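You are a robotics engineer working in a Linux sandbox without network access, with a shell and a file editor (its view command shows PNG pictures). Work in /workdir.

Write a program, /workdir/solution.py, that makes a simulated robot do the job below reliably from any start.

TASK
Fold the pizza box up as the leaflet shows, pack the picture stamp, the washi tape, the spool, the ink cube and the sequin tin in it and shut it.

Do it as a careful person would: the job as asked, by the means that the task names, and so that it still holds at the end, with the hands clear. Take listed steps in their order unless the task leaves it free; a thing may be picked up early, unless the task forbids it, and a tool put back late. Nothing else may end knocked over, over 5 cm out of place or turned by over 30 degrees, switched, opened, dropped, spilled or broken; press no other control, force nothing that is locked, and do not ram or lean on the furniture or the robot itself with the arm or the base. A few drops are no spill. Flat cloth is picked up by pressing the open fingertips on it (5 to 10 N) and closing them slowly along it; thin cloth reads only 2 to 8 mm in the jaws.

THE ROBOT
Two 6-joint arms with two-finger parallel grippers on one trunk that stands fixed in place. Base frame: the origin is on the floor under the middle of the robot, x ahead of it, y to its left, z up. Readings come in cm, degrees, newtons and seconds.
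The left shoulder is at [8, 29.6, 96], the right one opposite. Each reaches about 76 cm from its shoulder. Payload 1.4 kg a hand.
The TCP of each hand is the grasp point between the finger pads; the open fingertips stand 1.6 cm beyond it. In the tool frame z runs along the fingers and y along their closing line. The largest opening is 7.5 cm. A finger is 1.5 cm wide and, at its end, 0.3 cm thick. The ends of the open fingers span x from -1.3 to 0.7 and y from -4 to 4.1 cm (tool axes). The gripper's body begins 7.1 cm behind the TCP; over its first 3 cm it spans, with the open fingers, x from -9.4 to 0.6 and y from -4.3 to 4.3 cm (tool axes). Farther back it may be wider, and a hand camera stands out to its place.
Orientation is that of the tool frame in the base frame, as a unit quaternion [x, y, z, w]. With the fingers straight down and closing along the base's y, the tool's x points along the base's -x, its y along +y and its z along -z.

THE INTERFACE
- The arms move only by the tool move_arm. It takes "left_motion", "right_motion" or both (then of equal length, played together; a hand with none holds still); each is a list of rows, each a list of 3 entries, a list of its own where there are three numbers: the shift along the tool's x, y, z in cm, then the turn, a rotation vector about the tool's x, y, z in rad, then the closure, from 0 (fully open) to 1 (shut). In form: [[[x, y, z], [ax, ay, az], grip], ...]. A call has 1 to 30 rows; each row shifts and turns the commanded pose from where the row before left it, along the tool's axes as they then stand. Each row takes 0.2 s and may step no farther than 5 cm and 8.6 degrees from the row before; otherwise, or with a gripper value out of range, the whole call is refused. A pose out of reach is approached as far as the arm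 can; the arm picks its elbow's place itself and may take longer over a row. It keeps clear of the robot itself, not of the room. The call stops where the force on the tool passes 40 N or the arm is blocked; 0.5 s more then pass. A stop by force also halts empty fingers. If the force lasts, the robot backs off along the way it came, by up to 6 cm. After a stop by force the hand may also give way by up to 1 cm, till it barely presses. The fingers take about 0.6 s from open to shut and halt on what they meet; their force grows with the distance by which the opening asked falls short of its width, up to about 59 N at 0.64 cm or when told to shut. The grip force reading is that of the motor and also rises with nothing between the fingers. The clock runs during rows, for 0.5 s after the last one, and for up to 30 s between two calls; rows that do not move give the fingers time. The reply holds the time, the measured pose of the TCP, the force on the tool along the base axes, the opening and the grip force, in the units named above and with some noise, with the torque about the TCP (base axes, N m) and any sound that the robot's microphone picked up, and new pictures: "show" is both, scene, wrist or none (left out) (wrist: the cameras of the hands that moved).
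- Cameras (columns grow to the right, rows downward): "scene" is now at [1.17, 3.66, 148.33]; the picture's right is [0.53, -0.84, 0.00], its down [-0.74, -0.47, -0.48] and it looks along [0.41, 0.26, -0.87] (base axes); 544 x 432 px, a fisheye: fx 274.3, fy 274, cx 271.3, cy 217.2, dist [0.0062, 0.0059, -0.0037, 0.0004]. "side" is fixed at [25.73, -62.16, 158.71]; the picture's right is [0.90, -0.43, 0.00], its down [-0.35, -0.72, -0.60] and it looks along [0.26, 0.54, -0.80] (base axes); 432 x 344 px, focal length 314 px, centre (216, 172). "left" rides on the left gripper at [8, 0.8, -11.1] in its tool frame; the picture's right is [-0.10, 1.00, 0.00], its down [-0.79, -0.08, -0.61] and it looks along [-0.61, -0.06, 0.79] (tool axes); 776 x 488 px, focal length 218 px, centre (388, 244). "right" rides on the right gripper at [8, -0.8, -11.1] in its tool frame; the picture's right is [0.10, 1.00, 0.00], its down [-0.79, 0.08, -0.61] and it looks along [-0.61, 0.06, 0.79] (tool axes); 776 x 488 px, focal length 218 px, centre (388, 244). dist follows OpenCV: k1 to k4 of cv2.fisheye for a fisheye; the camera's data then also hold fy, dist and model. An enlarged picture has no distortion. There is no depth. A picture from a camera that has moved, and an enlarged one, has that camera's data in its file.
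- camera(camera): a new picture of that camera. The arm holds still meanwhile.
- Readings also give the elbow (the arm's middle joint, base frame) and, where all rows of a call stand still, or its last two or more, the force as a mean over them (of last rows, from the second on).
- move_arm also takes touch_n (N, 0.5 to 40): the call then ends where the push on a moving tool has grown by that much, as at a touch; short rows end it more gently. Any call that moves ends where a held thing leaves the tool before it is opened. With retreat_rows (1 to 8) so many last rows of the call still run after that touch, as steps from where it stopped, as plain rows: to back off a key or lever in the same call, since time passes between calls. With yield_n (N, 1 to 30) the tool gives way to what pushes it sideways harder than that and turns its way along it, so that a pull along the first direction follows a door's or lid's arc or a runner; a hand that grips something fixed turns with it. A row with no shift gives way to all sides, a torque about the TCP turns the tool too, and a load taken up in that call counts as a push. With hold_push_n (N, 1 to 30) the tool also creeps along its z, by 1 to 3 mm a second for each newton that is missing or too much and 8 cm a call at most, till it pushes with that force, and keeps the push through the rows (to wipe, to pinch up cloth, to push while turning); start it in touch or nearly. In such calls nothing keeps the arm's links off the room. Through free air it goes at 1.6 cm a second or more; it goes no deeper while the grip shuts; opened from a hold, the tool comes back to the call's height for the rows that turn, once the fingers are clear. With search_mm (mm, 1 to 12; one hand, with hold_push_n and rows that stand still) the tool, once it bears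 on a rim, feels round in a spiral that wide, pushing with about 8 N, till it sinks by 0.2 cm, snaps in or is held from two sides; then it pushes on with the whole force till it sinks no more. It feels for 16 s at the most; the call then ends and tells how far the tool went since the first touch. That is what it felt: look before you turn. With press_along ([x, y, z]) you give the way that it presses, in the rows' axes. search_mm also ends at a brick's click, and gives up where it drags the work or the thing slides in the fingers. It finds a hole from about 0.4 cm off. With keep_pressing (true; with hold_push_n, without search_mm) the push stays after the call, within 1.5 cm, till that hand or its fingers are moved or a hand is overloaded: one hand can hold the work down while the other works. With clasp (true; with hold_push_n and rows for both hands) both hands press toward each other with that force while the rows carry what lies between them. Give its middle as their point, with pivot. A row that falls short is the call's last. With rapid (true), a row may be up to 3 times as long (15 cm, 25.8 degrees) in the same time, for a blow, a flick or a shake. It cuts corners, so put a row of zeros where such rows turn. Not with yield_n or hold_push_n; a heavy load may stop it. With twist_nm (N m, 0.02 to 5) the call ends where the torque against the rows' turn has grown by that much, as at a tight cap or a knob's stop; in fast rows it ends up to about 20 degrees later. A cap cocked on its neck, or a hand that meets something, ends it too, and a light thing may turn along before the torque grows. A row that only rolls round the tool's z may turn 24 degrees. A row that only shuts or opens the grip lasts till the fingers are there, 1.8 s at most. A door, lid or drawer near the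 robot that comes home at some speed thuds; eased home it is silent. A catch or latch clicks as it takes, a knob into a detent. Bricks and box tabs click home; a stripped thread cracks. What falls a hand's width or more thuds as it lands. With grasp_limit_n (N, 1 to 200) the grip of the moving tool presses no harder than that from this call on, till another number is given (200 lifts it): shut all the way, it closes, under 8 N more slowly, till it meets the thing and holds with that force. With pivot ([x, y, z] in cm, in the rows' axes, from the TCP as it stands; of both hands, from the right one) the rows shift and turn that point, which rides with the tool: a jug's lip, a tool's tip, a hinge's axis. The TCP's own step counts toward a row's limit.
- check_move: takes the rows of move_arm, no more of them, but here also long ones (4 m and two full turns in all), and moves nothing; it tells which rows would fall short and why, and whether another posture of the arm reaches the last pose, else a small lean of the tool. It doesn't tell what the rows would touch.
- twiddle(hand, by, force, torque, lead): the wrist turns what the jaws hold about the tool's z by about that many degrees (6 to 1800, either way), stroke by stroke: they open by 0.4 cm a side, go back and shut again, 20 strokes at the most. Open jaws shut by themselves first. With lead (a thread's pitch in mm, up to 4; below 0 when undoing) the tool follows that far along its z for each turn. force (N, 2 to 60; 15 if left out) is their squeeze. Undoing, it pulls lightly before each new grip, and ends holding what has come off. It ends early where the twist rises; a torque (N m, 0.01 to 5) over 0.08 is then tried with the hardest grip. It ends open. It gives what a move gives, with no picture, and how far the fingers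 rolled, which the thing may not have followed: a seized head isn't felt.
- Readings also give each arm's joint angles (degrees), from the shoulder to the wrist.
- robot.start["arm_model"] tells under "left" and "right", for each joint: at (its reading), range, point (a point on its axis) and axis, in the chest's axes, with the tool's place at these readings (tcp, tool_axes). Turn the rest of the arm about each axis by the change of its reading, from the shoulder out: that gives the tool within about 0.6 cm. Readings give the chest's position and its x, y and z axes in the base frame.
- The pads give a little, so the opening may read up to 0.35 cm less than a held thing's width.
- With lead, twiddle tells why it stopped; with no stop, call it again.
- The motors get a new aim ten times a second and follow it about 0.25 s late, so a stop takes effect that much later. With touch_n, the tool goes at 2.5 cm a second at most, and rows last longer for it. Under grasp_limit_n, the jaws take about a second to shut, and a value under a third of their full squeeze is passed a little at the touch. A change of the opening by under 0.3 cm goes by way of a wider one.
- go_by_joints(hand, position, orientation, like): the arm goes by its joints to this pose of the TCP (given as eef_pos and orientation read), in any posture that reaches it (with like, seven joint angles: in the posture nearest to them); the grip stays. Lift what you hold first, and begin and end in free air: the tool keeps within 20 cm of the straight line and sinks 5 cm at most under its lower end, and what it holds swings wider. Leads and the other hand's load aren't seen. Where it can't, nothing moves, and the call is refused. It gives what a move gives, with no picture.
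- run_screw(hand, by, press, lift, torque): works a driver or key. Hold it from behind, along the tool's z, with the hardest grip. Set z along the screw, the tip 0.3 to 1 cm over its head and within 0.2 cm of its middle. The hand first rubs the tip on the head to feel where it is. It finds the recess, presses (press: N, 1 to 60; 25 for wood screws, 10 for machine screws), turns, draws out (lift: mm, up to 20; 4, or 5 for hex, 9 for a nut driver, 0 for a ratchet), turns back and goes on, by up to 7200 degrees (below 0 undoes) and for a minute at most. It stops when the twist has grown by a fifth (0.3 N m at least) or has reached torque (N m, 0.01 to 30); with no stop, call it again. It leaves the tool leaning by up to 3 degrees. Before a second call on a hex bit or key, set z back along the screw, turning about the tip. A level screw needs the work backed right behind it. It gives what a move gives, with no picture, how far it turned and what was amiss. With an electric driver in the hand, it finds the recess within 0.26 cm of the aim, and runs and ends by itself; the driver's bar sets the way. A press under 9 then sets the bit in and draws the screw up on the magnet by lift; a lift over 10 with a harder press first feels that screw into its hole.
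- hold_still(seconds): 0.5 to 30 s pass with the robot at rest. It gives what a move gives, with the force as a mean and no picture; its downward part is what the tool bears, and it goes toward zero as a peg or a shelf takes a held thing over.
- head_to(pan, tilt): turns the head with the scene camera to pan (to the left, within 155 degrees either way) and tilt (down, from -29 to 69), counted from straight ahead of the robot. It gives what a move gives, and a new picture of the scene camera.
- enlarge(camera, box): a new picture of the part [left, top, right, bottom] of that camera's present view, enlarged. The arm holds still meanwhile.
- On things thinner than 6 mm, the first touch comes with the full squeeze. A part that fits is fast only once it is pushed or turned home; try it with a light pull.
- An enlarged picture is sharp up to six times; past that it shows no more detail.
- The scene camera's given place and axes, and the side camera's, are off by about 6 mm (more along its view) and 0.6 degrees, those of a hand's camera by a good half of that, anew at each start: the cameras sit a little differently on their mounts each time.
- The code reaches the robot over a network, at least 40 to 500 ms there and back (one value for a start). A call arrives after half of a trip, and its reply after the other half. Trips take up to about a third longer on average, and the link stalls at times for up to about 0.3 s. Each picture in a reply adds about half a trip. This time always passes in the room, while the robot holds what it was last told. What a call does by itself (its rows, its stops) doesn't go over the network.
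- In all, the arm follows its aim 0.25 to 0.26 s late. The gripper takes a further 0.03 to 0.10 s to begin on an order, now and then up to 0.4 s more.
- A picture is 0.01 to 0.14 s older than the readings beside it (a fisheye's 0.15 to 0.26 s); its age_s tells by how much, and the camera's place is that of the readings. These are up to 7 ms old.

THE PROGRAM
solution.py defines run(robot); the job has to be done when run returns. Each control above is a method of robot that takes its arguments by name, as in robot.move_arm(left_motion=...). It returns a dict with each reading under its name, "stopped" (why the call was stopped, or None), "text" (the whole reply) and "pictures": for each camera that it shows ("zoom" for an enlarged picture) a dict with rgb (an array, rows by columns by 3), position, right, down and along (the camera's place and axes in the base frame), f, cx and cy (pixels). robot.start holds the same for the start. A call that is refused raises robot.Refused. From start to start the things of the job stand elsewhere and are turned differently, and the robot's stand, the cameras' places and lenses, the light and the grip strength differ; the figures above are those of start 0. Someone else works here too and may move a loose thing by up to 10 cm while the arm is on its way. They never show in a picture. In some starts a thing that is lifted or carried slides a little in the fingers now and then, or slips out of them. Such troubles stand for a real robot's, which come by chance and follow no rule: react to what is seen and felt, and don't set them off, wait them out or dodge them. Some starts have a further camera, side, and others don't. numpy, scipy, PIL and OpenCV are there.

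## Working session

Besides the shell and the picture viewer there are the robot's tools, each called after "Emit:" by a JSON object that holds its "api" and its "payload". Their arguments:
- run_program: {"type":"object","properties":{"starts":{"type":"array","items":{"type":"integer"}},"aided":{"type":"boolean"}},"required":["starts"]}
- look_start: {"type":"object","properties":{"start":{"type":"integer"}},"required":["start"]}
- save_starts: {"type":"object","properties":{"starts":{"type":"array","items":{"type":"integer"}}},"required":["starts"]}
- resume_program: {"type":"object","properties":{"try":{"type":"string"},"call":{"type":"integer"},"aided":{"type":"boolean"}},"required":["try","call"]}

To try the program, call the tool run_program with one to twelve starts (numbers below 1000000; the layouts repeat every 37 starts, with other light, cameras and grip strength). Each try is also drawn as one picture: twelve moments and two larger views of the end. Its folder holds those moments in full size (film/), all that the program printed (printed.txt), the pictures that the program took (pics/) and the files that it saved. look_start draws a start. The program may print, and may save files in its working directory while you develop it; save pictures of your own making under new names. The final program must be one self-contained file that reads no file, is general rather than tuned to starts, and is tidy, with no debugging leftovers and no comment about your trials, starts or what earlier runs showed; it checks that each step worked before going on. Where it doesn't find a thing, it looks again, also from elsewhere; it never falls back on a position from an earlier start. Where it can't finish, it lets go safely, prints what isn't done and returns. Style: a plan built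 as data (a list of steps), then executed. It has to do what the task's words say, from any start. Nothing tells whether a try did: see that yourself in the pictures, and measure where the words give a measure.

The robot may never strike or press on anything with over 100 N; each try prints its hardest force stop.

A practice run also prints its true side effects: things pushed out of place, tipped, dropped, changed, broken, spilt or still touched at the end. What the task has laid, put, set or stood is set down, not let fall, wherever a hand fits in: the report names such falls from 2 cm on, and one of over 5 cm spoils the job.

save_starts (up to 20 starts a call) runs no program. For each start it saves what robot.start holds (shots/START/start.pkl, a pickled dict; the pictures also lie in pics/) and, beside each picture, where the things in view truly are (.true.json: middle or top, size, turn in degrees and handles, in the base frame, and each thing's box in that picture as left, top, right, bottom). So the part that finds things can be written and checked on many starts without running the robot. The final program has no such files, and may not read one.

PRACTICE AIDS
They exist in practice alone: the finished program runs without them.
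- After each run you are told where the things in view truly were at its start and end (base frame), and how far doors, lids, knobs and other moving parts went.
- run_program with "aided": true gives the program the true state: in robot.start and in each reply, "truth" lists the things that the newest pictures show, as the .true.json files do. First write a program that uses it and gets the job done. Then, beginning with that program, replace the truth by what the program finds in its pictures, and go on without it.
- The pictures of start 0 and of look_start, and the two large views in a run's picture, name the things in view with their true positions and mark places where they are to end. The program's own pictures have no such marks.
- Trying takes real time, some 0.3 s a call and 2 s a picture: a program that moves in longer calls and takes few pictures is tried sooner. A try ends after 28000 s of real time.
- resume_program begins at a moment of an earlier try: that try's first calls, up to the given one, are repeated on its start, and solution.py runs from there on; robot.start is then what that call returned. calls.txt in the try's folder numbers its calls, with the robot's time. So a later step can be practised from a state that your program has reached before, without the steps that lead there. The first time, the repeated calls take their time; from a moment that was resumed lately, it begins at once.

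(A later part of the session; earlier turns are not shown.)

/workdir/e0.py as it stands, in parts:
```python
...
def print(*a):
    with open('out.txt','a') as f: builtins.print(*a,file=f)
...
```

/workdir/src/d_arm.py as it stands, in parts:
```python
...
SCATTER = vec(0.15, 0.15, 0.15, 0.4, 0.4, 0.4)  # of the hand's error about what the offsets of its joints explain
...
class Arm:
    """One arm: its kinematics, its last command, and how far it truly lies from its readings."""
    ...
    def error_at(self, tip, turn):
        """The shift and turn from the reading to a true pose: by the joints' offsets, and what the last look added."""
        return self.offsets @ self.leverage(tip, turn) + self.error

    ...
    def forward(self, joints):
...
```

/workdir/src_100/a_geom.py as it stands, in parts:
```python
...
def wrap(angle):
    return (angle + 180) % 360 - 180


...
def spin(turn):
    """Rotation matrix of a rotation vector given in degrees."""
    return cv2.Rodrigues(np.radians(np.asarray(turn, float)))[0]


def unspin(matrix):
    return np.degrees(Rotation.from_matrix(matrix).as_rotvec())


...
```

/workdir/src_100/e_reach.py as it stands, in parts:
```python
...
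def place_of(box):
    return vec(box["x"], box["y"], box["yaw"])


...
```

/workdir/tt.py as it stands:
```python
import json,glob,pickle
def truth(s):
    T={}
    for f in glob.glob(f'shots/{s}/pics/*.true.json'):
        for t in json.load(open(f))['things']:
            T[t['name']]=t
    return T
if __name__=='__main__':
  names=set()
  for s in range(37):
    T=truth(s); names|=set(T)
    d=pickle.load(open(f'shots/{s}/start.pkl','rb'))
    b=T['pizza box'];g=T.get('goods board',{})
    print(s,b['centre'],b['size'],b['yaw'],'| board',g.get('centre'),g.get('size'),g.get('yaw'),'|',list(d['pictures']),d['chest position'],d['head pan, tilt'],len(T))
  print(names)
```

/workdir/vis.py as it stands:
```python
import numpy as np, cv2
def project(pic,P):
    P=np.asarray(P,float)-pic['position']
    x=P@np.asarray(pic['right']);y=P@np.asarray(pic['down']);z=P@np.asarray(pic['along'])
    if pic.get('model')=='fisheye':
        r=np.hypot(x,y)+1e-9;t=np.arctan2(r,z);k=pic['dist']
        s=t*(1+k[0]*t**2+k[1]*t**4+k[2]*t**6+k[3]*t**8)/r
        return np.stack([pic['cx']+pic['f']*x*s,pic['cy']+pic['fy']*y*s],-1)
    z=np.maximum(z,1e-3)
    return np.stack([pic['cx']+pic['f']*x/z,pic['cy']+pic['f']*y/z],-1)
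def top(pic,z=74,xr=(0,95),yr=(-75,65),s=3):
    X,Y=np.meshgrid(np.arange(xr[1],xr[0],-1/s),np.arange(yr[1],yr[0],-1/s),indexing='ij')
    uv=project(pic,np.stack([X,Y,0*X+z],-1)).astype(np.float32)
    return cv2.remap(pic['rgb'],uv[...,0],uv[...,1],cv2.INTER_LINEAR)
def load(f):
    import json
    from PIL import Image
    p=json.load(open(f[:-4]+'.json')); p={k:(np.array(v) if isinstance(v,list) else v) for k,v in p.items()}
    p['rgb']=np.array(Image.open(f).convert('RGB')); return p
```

View /workdir/pics/m.png

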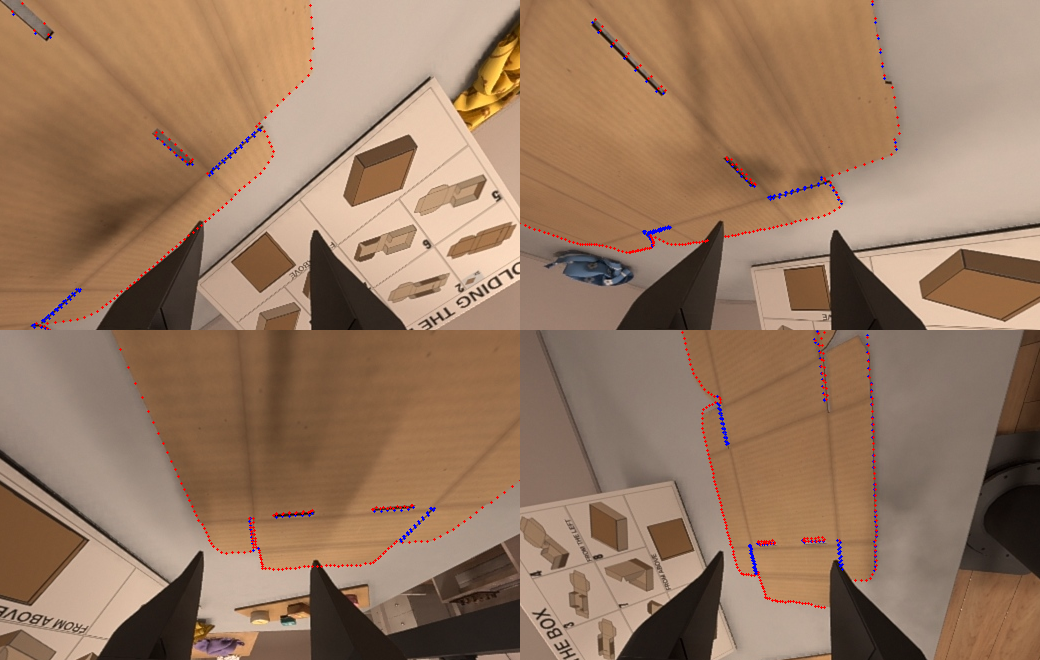

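```bash
cd /workdir && python3 - <<'E'
from dev import *
np.set_printoptions(precision=1,suppress=True,linewidth=200)
D=pickle.load(open('runs/101_start32/data.pkl','rb'));L=pickle.load(open('runs/101_start32/log.pkl','rb'))
for k,d in enumerate(D[:11]):
    p=d['pic'];r=L[d['call']-1][0]
    print(k,d['tip'],'cmd-tip',d['commands'][d['arm']][0]-d['tip'],'cam',((np.array(p['position'])-d['tip'])@d['turn']).round(2).tolist(),(np.array(p['along'])@d['turn']).round(3).tolist(),p['f'],p.get('age_s'),r[d['arm']+'_contact_force'],r['chest position'])
print([k for k in p])
for k,d in list(enumerate(D))[18::4]: print(k,d['arm'][0],d['joints'].round(),d['error']-d['model'],round(d['match']['all'],2))
E
sed -n '50,$p' runs/101_start32/out.txt | grep -v "^V" | cut -c1-100; grep "^V" runs/101_start32/out.txt | awk '{print $2,$6}' | uniq -c
```

```text
0 [ 47.5 -18.5  86. ] cmd-tip [-0.  0.  0.] cam [8.49, -0.87, -12.47] [-0.609, 0.061, 0.791] 217.5 0.03 [-2.7, -0.6, -0.5] [0.01, 0.0, 96.0]
1 [55.  -1.2 85. ] cmd-tip [0.  0.1 0. ] cam [8.47, -0.87, -12.47] [-0.611, 0.059, 0.79] 217.5 0.046 [-2.5, -1.5, -0.4] [0.01, 0.0, 96.0]
2 [53.7 -2.8 84.5] cmd-tip [ 0.  -0.   0.1] cam [8.51, -0.82, -12.45] [-0.61, 0.061, 0.79] 217.5 0.034 [4.4, 2.7, -1.2] [0.01, 0.0, 96.0]
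3 [54.4  2.6 85. ] cmd-tip [-0.2 -0.4 -0.5] cam [8.56, -0.92, -12.43] [-0.607, 0.058, 0.793] 217.5 0.055 [-8.7, -6.8, -0.7] [0.01, 0.0, 96.0]
4 [ 38.6 -27.   89.8] cmd-tip [ 0.  -0.1 -0.3] cam [8.54, -0.85, -12.46] [-0.609, 0.06, 0.791] 217.5 0.037 [3.2, -1.8, 1.4] [0.01, 0.0, 96.0]
5 [58.6 -4.7 85.3] cmd-tip [-0.3 -0.2 -0.5] cam [8.6, -0.79, -12.3] [-0.608, 0.062, 0.791] 217.5 0.05 [-11.2, -4.1, -1.1] [0.01, 0.0, 96.0]
6 [ 32.9 -12.6  88.9] cmd-tip [0.2 0.2 0.2] cam [8.52, -0.9, -12.54] [-0.612, 0.059, 0.789] 217.5 0.044 [4.2, 5.5, -0.4] [0.01, 0.0, 96.0]
7 [53.1 -3.2 84.8] cmd-tip [-0.3 -0.1 -0.1] cam [8.5, -0.86, -12.45] [-0.61, 0.058, 0.79] 217.5 0.053 [-2.7, -1.8, -0.9] [0.01, 0.0, 96.0]
8 [58.8 -4.5 85.5] cmd-tip [-0.5 -0.2 -0.6] cam [8.66, -0.79, -12.25] [-0.611, 0.062, 0.789] 217.5 0.026 [-11.7, -4.8, -0.5] [0.01, 0.0, 96.0]
9 [ 43.5 -14.7  84.8] cmd-tip [0.  0.  0.1] cam [8.08, 0.68, -12.43] [-0.609, -0.058, 0.791] 217.5 0.05 [4.4, -3.4, 0.3] [0.01, 0.0, 96.0]
10 [ 53.4 -12.3  82.8] cmd-tip [ 0.  -0.1 -0.2] cam [8.06, 0.62, -12.44] [-0.608, -0.059, 0.792] 217.5 0.04 [-2.6, 3.1, 1.3] [0.01, 0.0, 96.0]
['position', 'right', 'down', 'along', 'f', 'cx', 'cy', 'age_s', 'rgb']
18 r [ 20.  20. 124.  22.  62. -76.] [ 0.1 -0.1 -0.  -0.4  0.3 -0.1] 0.94
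22 r [ 20.  19. 125.  21.  61. -76.] [ 0.1 -0.1 -0.1 -0.4  0.4 -0.1] 0.95
26 r [ 29.  17. 125.  24.  74. -69.] [ 0.  -0.1 -0.2 -0.5  0.3 -0.1] 0.95
30 r [ 30.  17. 126.  24.  74. -69.] [ 0.  -0.1 -0.2 -0.5  0.3 -0.1] 0.92
34 r [ 29.  19. 122.  25.  75. -69.] [ 0.  -0.  -0.1 -0.5  0.3 -0. ] 0.93
38 r [ 22.  17. 127.  19.  62. -73.] [ 0.   0.  -0.1 -0.5  0.5  0. ] 0.96
42 r [ 32.  16. 127.  23.  75. -67.] [ 0.1 -0.1 -0.2 -0.6  0.2 -0.1] 0.94
46 r [ 43.  19. 125.  28.  88. -59.] [ 0.  -0.1 -0.3 -0.4  0.2 -0.1] 0.93
50 r [ 39.  22. 118.  33.  88. -62.] [-0.1 -0.  -0.2 -0.6  0.1 -0. ] 0.8
54 r [ 22.  19. 123.  23.  61. -75.] [-0.1  0.  -0.1 -0.7  0.4  0. ] 0.81
58 r [ 25.  20. 122.  31.  89. 103.] [-0.1  0.   0.1  0.2 -0.1 -0. ] 0.81
62 r [ 32.  56.  62.  55.  89. -71.] [-0.  -0.1 -0.  -0.6  0.6 -0.1] 0.94
66 r [ 25.  55.  62.  51.  74. -77.] [-0.1  0.1  0.1 -0.8  0.7  0.1] 0.94
70 r [ 22.  56.  61.  53.  74. -80.] [-0.   0.   0.1 -0.6  0.6 -0. ] 0.92
74 r [ 26.  54.  62.  51.  75. -75.] [ 0.  -0.1 -0.1 -0.9  1.   0. ] 0.91
78 r [ 23.  54.  63.  52.  73. -78.] [ 0.   0.   0.1 -0.7  0.7  0. ] 0.95
82 r [ 25.  55.  61.  52.  74. -76.] [-0.  -0.1  0.1 -0.8  0.6  0. ] 0.95
86 r [ 23.  56.  60.  53.  74. -78.] [-0.   0.   0.1 -0.6  0.6  0. ] 0.95
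90 r [ 20.  58.  58.  51.  61. -79.] [-0.1  0.   0.2 -0.7  0.8  0.1] 0.97
94 r [ 20.  57.  59.  50.  61. -78.] [-0.  -0.   0.2 -0.7  0.5  0. ] 0.95
98 r [ 21.  55.  63.  48.  60. -79.] [ 0.  -0.   0.3 -0.8  0.6 -0. ] 0.95
102 r [ 21.  53.  66.  47.  61. -79.] [ 0.   0.   0.2 -0.7  0.7 -0. ] 0.97
106 r [ 22.  51.  71.  45.  61. -80.] [ 0.   0.   0.2 -0.9  0.6 -0. ] 0.96
110 r [ 22.  49.  75.  44.  60. -81.] [ 0.  -0.   0.2 -0.9  0.6 -0. ] 0.97
 L49 c351/284 t539 r m0.8 Rside 28
  !! 291 stopped in row 6 (right hand): the arm was blocked (hand on  []
 L50 c362/294 t559 r m0.8 x 43 Lbear -3
 L52 c375/305 t585 r m0.8 x 45
 L54 c388/316 t611 r m0.8 x 46
 L55 c399/326 t634 r m0.8 x 48
shift right ('press', 0, 0, 90, 0) [ 48. -13. 186.] [ 42. -13. 186.]
 L57 c406/331 t651 r m0.8 x 43 y -12 yaw 188
 L58 c417/341 t673 r m0.8 x 45
 L59 c428/351 t696 r m0.9 Rside 50
 L60 c440/362 t722 r m0.9 Rside 81
shift right ('right side', 0, -1, 0, 0) [ 45. -12. 189.] [ 39. -12. 189.]
 L62 c448/368 t743 r m0.9 x 40
 L64 c465/383 t762 r m0.9 Rside 78
 L65 c467/384 t765 r m1.0 x 41
 L66 c486/402 t792 r m0.9 Lbear 0
 L70 c518/430 t829 r m0.9 x 42
shift right ('right side', 0, -1, 0, 0) [ 43. -11. 188.] [ 41. -11. 188.]
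 L73 c537/446 t856 r m0.9 y -11
 L74 c543/451 t865 r m0.9 x 41
 L86 c660/556 t1015 r m1.0 Rbear 3
 L87 c675/570 t1033 r m0.9 x 42
 L90 c695/587 t1056 r m1.0 Lbear 3
 L103 c883/762 t1310 r m1.0 x 41
 L106 c938/814 t1392 r m1.0 x 40
 L110 c997/869 t1477 r m1.0 x 39
stopped, as the left side did not come right in 30 attempts; not done: stand the sides up, crease th
     28 right right
     30 left right
```

```bash
cd /workdir && cat > t32.py <<'E'
# survey residuals after the final calibration
from dev import *
import sys
np.set_printoptions(precision=1,suppress=True,linewidth=200)
def load(f):
    D=pickle.load(open(f,'rb'));st=pickle.load(open(f'shots/{int(f.split("start")[1].split("/")[0])%37}/start.pkl','rb'))
    return D,{n:Arm(n,st) for n in('left','right')}
if __name__=='__main__':
  for f in sorted(glob.glob(f'runs/{sys.argv[1]}_*/data.pkl')):
    D,A=load(f);n=next(i for i in range(10,30) if all((D[i]['offsets'][a]==D[i+1]['offsets'][a]).all() for a in A));P=place_of(D[n]['expected']);o=[]
    for d in D[:n]:
        a=A[d['arm']];a.offsets=D[n]['offsets'][a.name];tip=d['tip']+d['error'][:3];pl=place_of(d['box'])
        along=np.array([(*X,0,0,0),(*Y,0,0,0),(*np.radians(np.cross(Z,tip-pl)),*Z)])
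        r=d['error']-wrap(pl-P)@along-a.error_at(tip,spin(d['error'][3:])@d['turn']);c=np.linalg.norm(r/SCATTER)
        o.append(f"{c:.0f}"+(f"(e{d['joints'][2]:.0f})" if d['joints'][2]<38 else ''))
    print(f[5:-9],D[0]['arm'][0],*o,*[D[n]['offsets'][a] for a in A])
E
python3 t32.py '10[01]'
```

```text
100_start10 r 2 2 2 2 1(e38) 3 3 1 2 2 1 2 2 1 2 3(e34) 2 1 [ 1.3  0.1  0.3 -1.3  1.4  4.4] [-1.9 -0.   0.5  1.1 -0.2  1.6]
100_start16 r 2 1 3 2 3 2 2 2(e38) 2 1 1 2 2 2 1(e37) 3 2(e36) 2 [-1.6  0.7 -0.3  4.6  0.8  2.7] [ 1.7 -0.4  0.8 -0.2  1.2 -2.9]
100_start17 r 1 2 1 2 1(e35) 2 2 12(e31) 2 2 2 3 3 1 2 3 2(e36) 1 [ 1.1  0.4 -0.1 -0.9  0.7 -0.7] [-0.9  0.5 -0.3  2.4  1.2  0.5]
100_start21 r 2 1 2 2 3 2 2 2 3 1 3 1 2 2 2 2(e33) 1 2(e38) [ 2.6  0.5 -0.8 -3.2  0.9  0.1] [-3.   0.5  0.   2.7 -0.1  2. ]
100_start22 r 1 3 1 1 2 2 2 1 3 2 3 2 2(e35) 2 2(e34) 1 3 1 [ 0.1  0.8 -0.1  1.   2.1 -0.4] [-0.4 -0.2  0.3  0.3 -1.1  0.6]
100_start24 r 2 2 1 3 1(e37) 0 2 3 2 2 1 2 3 2 2 3(e31) 3 2 [-2.   1.  -0.2  2.1 -2.9 -2. ] [ 0.3  0.   0.2 -0.3  0.3  0.6]
100_start25 r 1 2 3(e34) 2 3 2(e33) 3 3 2(e30) 6(e28) 7 3 2 3 3 2 3(e36) 3(e36) [ 1.7  0.2 -0.9 -3.6 -0.6  0. ] [-2.4  0.1  0.2  1.2  0.2  0.6]
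100_start26 r 2 2 2 2(e34) 2 2(e35) 2 3(e33) 2 2 1 2 1 3(e38) 2 2(e37) 2 2 [-0.3  0.2  0.7  0.4 -0.6 -0.5] [-0.7  0.5 -0.3  1.5 -0.8 -1. ]
100_start27 r 2 3 2 3 1 2 1 1 1 2 2 1 2 2 1 2(e34) 1 2 [ 1.5  0.2 -0.  -1.9  1.   0.1] [-1.6 -0.2  0.5  1.   0.3  0.1]
100_start34 r 2 1 2 2 4 2 2 3 1 2 3 2 2(e32) 2 2 1(e30) 2 3(e33) [-1.6 -0.3  1.3 -2.  -2.3  1.5] [-0.1 -0.6  0.3 -3.7 -0.6  0.4]
100_start35 r 1 1 1 1 2 1 2 1 1 2 2 2 2(e37) 1 1 1(e37) 1 1(e36) [-0.5  0.4  0.9 -0.4  0.5  3.4] [-0.4 -0.3  0.3 -0.7 -1.5 -2.9]
100_start9 r 2 0 2 2(e38) 3 1 2 2 2 2 2 2 1 2 1 2 2 2 [ 1.2  0.3  0.1 -1.7 -0.7 -2.1] [-0.7  0.4  0.2  2.5  2.8  0.1]
101_start1 r 2 1 1(e35) 2 2 2 1(e36) 2 2 2 2 1 1 2 1 3 2 2 [ 0.8  0.2 -0.1 -2.4  0.7 -0.4] [-0.6  0.1 -0.1 -0.8  0.7  2.4]
101_start21 r 2 1 2 2 3 2 1 2 3 1 2 1 2 1 2 1(e32) 1 2(e36) [ 2.7  0.5 -0.7 -3.3  1.   0.2] [-2.9  0.5  0.   2.7 -0.   1.9]
101_start26 r 2 1 1 2(e34) 2 2(e34) 2 2(e31) 2 1 1 1 1 3(e37) 2 1(e38) 2 2 [-0.3  0.2  0.6  0.6 -0.5 -0.5] [-0.8  0.5 -0.3  1.5 -0.9 -1.1]
101_start27 r 2 3 2 3 1 2 1 1 1 2 2 1 2 2 2 2(e35) 2 2 [ 1.5  0.1 -0.  -1.9  1.   0. ] [-1.6 -0.3  0.7  0.9  0.2  0.2]
101_start28 r 2 1 1 3 2 3 3 2 1 2 3 2 3 3(e35) 2 2 2(e36) 2 [ 0.6  0.6  0.1  0.   2.3 -2.8] [0.  0.2 0.  0.4 1.1 3.1]
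101_start29 r 2 3 1 3 2(e36) 2 2(e36) 3 3 2 2 2 2 3 2 1 2 2 [ 0.3  0.9 -1.   1.   0.2  0.6] [ 0.9 -0.5  1.  -0.2  3.2 -4.5]
101_start30 r 2 3 2 5 2 2 3 4 4 2 3 3 2 3 3 2 3 2 [ 1.6  0.9 -0.8 -2.1 -1.5  0.2] [-2.2  0.8  0.1  3.3  1.4 -1.3]
101_start31 r 2 1 1 2 2 2 1 2 1 2 1 2 1 1 2(e37) 2 2 2(e38) [ 1.3  0.8 -1.  -1.6 -1.6  2.9] [-1.5  0.4  0.   1.7  2.9  1.3]
101_start32 r 5 2 2 33(e31) 15 34(e33) 54 2 42(e31) 1 2 2 1 1 2 1 2 2 [ 1.4  0.7 -0.4  0.6 -0.5 -1.9] [-2.1  2.1 -0.8  5.9  1.2  1.5]
101_start33 r 2 2 2 2 2 2 2 2 2 1 2 3 1 3 1 3 2 2 [ 1.3  0.8 -0.4 -1.  -0.4  2. ] [-1.1  0.5  0.2  2.3  2.7 -2.3]
101_start34 r 2 1 2 2 3 1 2 3 1 2 3 2 2(e34) 2 2 1(e31) 2 2(e34) [-1.7 -0.4  1.4 -2.  -2.3  1.6] [ 0.1 -0.5  0.2 -3.6 -0.7  0.5]
101_start36 r 2 2 3 4 3 2 2 4 1 2(e37) 1 3 3 2(e36) 1 3(e31) 1(e36) 2 [ 1.6  0.2 -0.2 -2.8  2.6 -4.4] [ 0.2 -0.2  0.3 -0.6  2.6 -0.6]
```

```bash
cd /workdir && python3 - <<'E'
from t32 import *
for run in ('101_start32','100_start17','100_start25'):
  D,A=load(f'runs/{run}/data.pkl');print(run)
  for k,d in enumerate(D[:11]):
    a=A[d['arm']];t,R=a.forward(d['joints'])[:2]
    print(k,d['arm'][0],d['joints'].round(),(t-d['tip']),unspin(R@d['turn'].T),'err',d['error'])
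E
python3 fl.py 101_start32 right 368 430 'left side'; sed -n 9,26p runs/101_start32/calls.txt | cut -c1-120
```

```text
101_start32
0 r [14. 49. 58. 72. 90. 18.] [ 0.  0. -0.] [0. 0. 0.] err [-0.1 -0.2 -0.1 -3.   6.1 -0.5]
1 r [ 34.  49.  65.  38.  90. -57.] [ 0.  -0.   0.1] [-0. -0.  0.] err [-2.  -3.  -2.1 -4.9  5.8 -2.3]
2 r [ 24.  34. 105.  -8.  85.  54.] [-0.  0. -0.] [-0.  -0.   0.1] err [-2.4 -2.1 -2.8 -2.3  6.4 -1.9]
3 r [ 38.  66.  31.  63. 116.  64.] [ 0. -0.  0.] [ 0.  -0.  -0.1] err [-3.1 -3.6 -5.  -8.2  9.2 -2.7]
4 r [-14.  16. 109.  49.  59.  25.] [ 0. -0.  0.] [ 0.1  0.  -0.1] err [-1.8 -0.1  0.5  1.1  5.3 -2.8]
5 r [ 20.  65.  33.  62.  61. -68.] [ 0.1 -0.   0. ] [-0.  -0.1  0. ] err [-4.3 -2.3 -4.7 -6.  12.6 -2.7]
6 r [ 52.  16. 110.  50. 119. -28.] [-0.  0.  0.] [-0.   0.1  0. ] err [-2.  -3.   2.9  0.3 -7.4 -4.4]
7 r [ 34.  32. 108.  -9.  92. -58.] [-0. -0. -0.] [0.1 0.  0. ] err [-1.6 -1.9 -3.  -4.3  6.1 -2.7]
8 r [ 21.  66.  31.  63.  61. -67.] [-0. -0. -0.] [0.1 0.1 0. ] err [-2.4 -0.7 -5.3 -7.2 13.1  2. ]
9 l [ 52.  57.  50.  43.  91. -18.] [0.1 0.  0. ] [-0.1 -0.1  0.2] err [-0.2  0.  -0.5  1.  -0.  -0.3]
10 l [42. 58. 58. 21. 90.  1.] [ 0.  -0.   0.1] [-0.1 -0.   0.1] err [-1.3 -0.7 -0.4  1.4 -0.2 -2.5]
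100_start17
0 r [ 3. 44. 68. 59. 90. 18.] [-0. -0.  0.] [ 0.  -0.  -0.1] err [-0.   0.  -0.2 -1.3  2.2 -0.1]
1 r [-17.  49.  65.  41.  88.  56.] [-0. -0.  0.] [-0.   0.1  0. ] err [-0.9  0.1 -0.6  0.2  2.3 -0.7]
2 r [ 22.  40.  98.  -1.  92. -57.] [-0. -0. -0.] [-0.   0.1 -0. ] err [-0.8 -0.6 -0.9 -1.7  2.4 -0.8]
3 r [ 37.  23. 102.  53. 119. -30.] [-0.  0. -0.] [-0.  -0.  -0.1] err [-0.7 -0.9  0.3 -2.2  1.  -0. ]
4 r [ -5.  66.  35.  65.  62. -66.] [-0.  0. -0.] [-0.  -0.   0.1] err [-1.2 -0.2 -0.4 -0.8  2.9 -0.6]
5 r [13. 40. 98. -1. 85. 56.] [-0.   0.  -0.1] [0.1 0.2 0. ] err [-0.9 -0.4 -1.  -1.7  2.  -1.2]
6 r [-24.  23. 102.  53.  59.  30.] [-0.   0.1 -0. ] [0.  0.1 0.1] err [-0.9  0.2 -0.1 -0.3  3.  -0.4]
7 r [ 12.  68.  31.  67. 116.  66.] [-0.  -0.1 -0. ] [-0.   0.  -0.1] err [-1.4 -0.4 -1.5 -2.9  4.2 -0.6]
8 r [ 22.  39.  98.  -1.  92. -56.] [0. 0. 0.] [-0.   0.  -0.1] err [-0.7 -0.7 -0.9 -1.6  2.5 -0.9]
9 l [ 52.  62.  55.  14.  91. -19.] [-0. -0. -0.] [-0.1  0.  -0.1] err [-0.1  0.  -0.3  0.4 -1.   0. ]
10 l [56. 55. 66. 18. 89.  0.] [-0.1 -0.  -0.1] [ 0.1  0.  -0. ] err [-0.7 -0.5 -0.4  0.1 -1.4 -1. ]
100_start25
0 r [14. 42. 70. 58. 90. 18.] [-0. -0.  0.] [ 0. -0. -0.] err [ 0.1 -0.  -0.1 -0.2  1.3 -0.2]
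1 r [26. 43. 87.  7. 90. -0.] [-0. -0. -0.] [ 0.  -0.  -0.1] err [-0.4 -0.5 -0.6 -1.   1.5 -0.8]
2 r [22. 66. 34. 56. 88. 56.] [-0. -0. -0.] [ 0.1 -0.   0. ] err [-0.5 -0.6 -0.4 -0.7  0.6 -0.7]
3 r [ 28.  19. 108.  54. 120. -27.] [ 0.  0. -0.] [ 0.1 -0.1  0. ] err [-0.1 -0.5 -0.  -0.4  0.8 -1. ]
4 r [-37.  18. 109.  54.  60.  26.] [-0. -0.  0.] [ 0.   0.1 -0.1] err [-0.1  0.4 -0.1  1.3  1.1 -0.9]
5 r [ 30.  66.  33.  57.  91. -57.] [0.  0.1 0. ] [ 0.1 -0.1 -0.1] err [-0.6 -0.6 -0.5 -1.2  1.5 -1. ]
6 r [ 31.  42.  93.   2.  93. -57.] [-0.   0.1  0. ] [ 0.1 -0.   0. ] err [-0.5 -0.6 -0.8 -1.2  1.7 -1. ]
7 r [-37.  19. 108.  53.  60.  26.] [0. 0. 0.] [-0.1  0.   0. ] err [-0.5  0.4 -0.1  1.4  1.  -0.8]
8 r [22. 68. 30. 58. 88. 55.] [-0. -0.  0.] [0.1 0.  0. ] err [-0.7 -0.4 -0.4 -0.6  0.9 -1. ]
9 l [ 49.  68.  28.  54.  91. -19.] [-0.  -0.1  0. ] [-0.   0.  -0.1] err [-0.1 -0.2  1.7 -4.4 -3.5  0.1]
10 l [40. 54. 57. 32. 90. -0.] [-0. -0.  0.] [ 0.  0. -0.] err [-0.3 -2.4  0.5 -2.4 -2.2 -1.7]

368 el61: 
369 el61: [N2 H-8 r-7 i1.2 z1.2 w7.5/0 a-0][N2 H-10 r-8 i1.8 z0.1 w7.5/0 a-0][N0 H3 r-8 i1.6 z-0.0 w7.5/0 a-0][N2 H-6 r-8 i1.7 z-0.3 w7.5/0 a-0][N1 H-8 r-8 i1.6 z-0.5 w7.5/0 a-0][N4 H9 r-8 i1.6 z-0.5 w7.5/0 a-0][N6 H9 r-8 i1.6 z-0.5 w7.5/0 a-0][N0 H9 r-7 i3.2 z-0.7 w7.5/0 a-0][N19 H-4 r-3 i2.7 z-0.5 w7.4/0 a-0][N24 H-1 r-2 i2.7 z-0.6 w7.4/0 a-0][N24 H-0 r-1 i1.7 z-0.7 w6.0/6 a-0][N-0 H-6 r-0 i2.1 z1.1 w7.5/0 a-0 b-0.9]
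383 el60: 
384 el60: [N1 H-8 r-7 i1.2 z1.4 w7.5/0 a-0][N0 H-9 r-8 i1.7 z0.3 w7.5/0 a-0][N0 H8 r-8 i1.6 z-0.1 w7.5/0 a-0][N1 H-8 r-8 i1.4 z-0.1 w7.5/0 a-0][N4 H10 r-8 i1.5 z-0.3 w7.5/0 a-0][N3 H-6 r-8 i1.5 z-0.3 w7.5/0 a-0][N6 H9 r-8 i1.5 z-0.3 w7.5/0 a-0][N2 H8 r-8 i3.1 z-0.8 w7.5/0 a-0][N17 H2 r-3 i2.6 z-0.3 w7.5/0 a-0][N26 H-3 r-3 i2.7 z-0.6 w7.4/0 a-0][N22 H-2 r-2 i1.8 z-0.6 w6.3/0 a-0][N28 H6 r4 i2.3 z0.2 w5.8/0 a0][N28 H6 r10 i2.7 z0.5 w5.3/0 a0][N35 H5 r15 i2.9 z1.0 w4.6/0 a0][N25 H2 r22 i2.8 z2.2 w4.0/0 a0][N1 H-6 r0 i1.9 z1.4 w7.5/0 a0]
402 el62: 
403 el62: [N1 H-10 r-7 i1.3 z1.5 w7.5/0 a0][N-0 H-10 r-8 i1.7 z0.3 w7.5/0 a-0][N2 H2 r-8 i1.6 z0.2 w7.5/0 a-0][N-1 H8 r-8 i1.5 z-0.1 w7.5/0 a-0][N4 H-3 r-8 i1.6 z-0.3 w7.5/0 a-0][N-1 H8 r-8 i3.3 z-0.4 w7.5/0 a-0][N20 H-0 r-4 i3.1 z-0.4 w7.4/0 a-0][N26 H-4 r-3 i3.2 z-0.5 w7.4/0 a-0][N23 H-3 r-2 i2.1 z-0.5 w6.1/1 a-0][N-2 H0 r-0 i2.3 z1.3 w7.5/0 a-0 b-0.6]
415 el61: 
416 el61: [N2 H-10 r-7 i1.0 z1.5 w7.5/0 a-0][N1 H-11 r-9 i1.9 z0.2 w7.5/0 a-0][N0 H-7 r-8 i1.6 z0.3 w7.5/0 a-0][N2 H9 r-8 i1.6 z-0.1 w7.5/0 a-0][N5 H10 r-8 i1.6 z-0.1 w7.5/0 a-0][N4 H-9 r-8 i1.6 z-0.2 w7.5/0 a-0][N6 H10 r-8 i1.6 z-0.2 w7.5/0 a-0][N-1 H8 r-8 i3.3 z-0.8 w7.5/0 a-0][N16 H1 r-3 i2.7 z-0.3 w7.5/0 a-0][N26 H-7 r-3 i2.7 z-0.5 w7.4/0 a-0][N23 H-2 r-2 i1.9 z-0.6 w6.0/4 a-0][N0 H-7 r-0 i2.0 z1.4 w7.5/0 a-0 b-0.5]
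9 15.8 s enlarge
10 16.3 s camera
11 21.0 s move_arm
12 21.2 s camera
13 26.2 s move_arm
14 26.4 s camera
15 29.6 s move_arm
16 29.8 s camera
17 33.4 s move_arm
18 33.6 s camera
19 39.0 s move_arm
20 39.2 s camera
21 42.7 s move_arm
22 42.8 s camera
23 47.1 s move_arm
24 47.3 s camera
25 50.3 s move_arm
26 50.5 s camera
```

```bash
cd /workdir && for s in 29 30 36 31; do set -- $(grep "^V left side" runs/101_start$s/out.txt | head -1); python3 fl.py 101_start$s $6 $7 $8 'left side'; done; for s in 1 21 26 27 28 29 30 31 33 34 36; do echo -n "$s: "; grep "^V" runs/101_start$s/out.txt | awk '{print $2 $3}' | sed 's/flap./flap/' | uniq -c | awk '{printf "%s ",$1}'; echo; done
```

```text
27 el63: [N2 H-11 r-8 i1.6 z1.5 w7.5/0 a-0][N1 H-6 r-8 i1.6 z0.9 w7.5/0 a-0][N1 H4 r-8 i1.6 z0.7 w7.5/0 a-0][N2 H8 r-8 i1.6 z0.5 w7.5/0 a-0][N4 H2 r-8 i1.6 z0.4 w7.5/0 a-0][N6 H6 r-8 i1.7 z0.4 w7.5/0 a-0][N2 H8 r-5 i2.1 z0.4 w7.5/0 a-0][N1 H8 r-5 i2.5 z0.3 w7.5/0 a-0][N21 H-7 r-3 i2.2 z-0.1 w7.4/0 a-0][N28 H-4 r-2 i2.3 z-0.4 w7.4/0 a0][N26 H1 r-3 i2.2 z-0.4 w6.7/10 a0][N26 H5 r3 i2.1 w6.4/12 a9][N25 H6 r9 i2.2 w6.3/12 a17][N26 H3 r15 i2.2 w5.9/11 a24][N29 H3 r21 i2.2 w5.8/8 a31][N2 H-8 r0 i1.5 w7.5/0 a10]

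140 el61: [N2 H-6 r-7 i1.5 z1.3 w7.4/0 a-0][N-2 H11 r-8 i1.9 z0.1 w7.4/0 a-0][N-1 H5 r-8 i1.9 z-0.1 w7.4/0 a-0][N1 H10 r-8 i1.8 z-0.2 w7.4/0 a-0][N4 H10 r-8 i1.8 z-0.2 w7.4/0 a-0][N6 H8 r-8 i1.8 z-0.3 w7.4/0 a-0][N5 H9 r-7 i2.6 z-0.2 w7.5/0 a-0 b0.2][N18 H2 r-4 i2.5 z-0.5 w7.4/0 a-0 b0.2][N27 H-6 r-4 i2.6 z-0.7 w7.3/0 a-0 b0.2][N24 H-1 r-4 i2.3 z-0.9 w6.7/14 a0 b0.2][N27 H5 r3 i2.6 w6.6/20 a9 b0.2][N28 H8 r8 i3.0 w6.5/16 a17 b0.2][N32 H7 r14 i3.0 w6.4/11 a25 b0.3][N27 H-0 r20 i3.0 w6.3/10 a33 b0.3][N2 H-8 r0 i2.3 w7.5/0 a11 b0.3]

88 el62: [N0 H-9 r-8 i1.8 z1.6 w7.5/0 a0][N1 H-2 r-8 i1.8 z0.8 w7.5/0 a0][N0 H0 r-8 i1.8 z0.6 w7.5/0 a0][N1 H-2 r-8 i1.8 z0.4 w7.5/0 a0][N1 H-8 r-8 i1.8 z0.2 w7.5/0 a0][N4 H1 r-8 i1.8 z0.2 w7.5/0 a0][N2 H7 r-5 i2.2 z0.2 w7.5/0 a0][N2 H9 r-5 i2.6 z0.2 w7.5/0 a0][N18 H-1 r-3 i2.3 z-0.2 w7.5/0 a0][N25 H0 r-2 i2.4 z-0.4 w7.5/0 a0][N24 H3 r-2 i2.6 z-0.5 w7.3/15 a0][N27 H6 r3 i2.8 w7.2/16 a9][N26 H6 r9 i3.0 w7.1/11 a18][N28 H6 r15 i3.1 w7.0/13 a27][N26 H3 r21 i2.9 w6.7/6 a36][N1 H-6 r0 i2.4 w7.5/0 a13]

120 el66: [N1 H-8 r-7 i1.6 z1.4 w7.5/0 a0][N1 H-1 r-8 i1.6 z0.4 w7.5/0 a0][N1 H1 r-8 i1.6 z0.3 w7.5/0 a0][N0 H3 r-8 i1.7 z-0.1 w7.5/0 a0][N1 H1 r-8 i1.7 z-0.2 w7.5/0 a0][N2 H9 r-8 i1.6 z-0.2 w7.5/0 a0][N5 H-7 r-8 i1.6 z-0.3 w7.5/0 a0][N2 H10 r-5 i1.9 z-0.2 w7.5/0 a0][N4 H9 r-3 i2.2 z-0.2 w7.5/0 a0][N3 H7 r-4 i2.7 z-0.3 w7.5/0 a-0 b0.2][N16 H-8 r-4 i2.4 z-0.5 w7.5/0 a-0 b0.2][N27 H3 r-3 i2.5 z-0.7 w7.5/0 a0 b0.2][N25 H2 r-3 i2.6 z-0.8 w7.4/16 a0 b0.2][N27 H6 r3 i2.9 w7.3/22 a10 b0.2][N27 H7 r8 i3.2 w7.3/17 a19 b0.2][N30 H5 r14 i3.3 w6.8/0 a6 b0.2][N27 H1 r20 i3.2 w6.2/0 a6 b0.2][N1 H-7 r0 i2.5 w7.5/0 a6 b0.2]
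1: 7 13 2 4 3 3 
21: 6 12 2 5 4 3 
26: 8 6 2 4 4 3 
27: 5 6 2 5 4 3 
28: 5 5 2 3 3 3 
29: 5 8 2 4 6 3 
30: 7 5 2 4 3 3 
31: 7 7 2 3 5 4 
33: 6 5 2 5 5 3 
34: 6 5 2 5 3 3 
36: 4 5 2 4 5 3 
```

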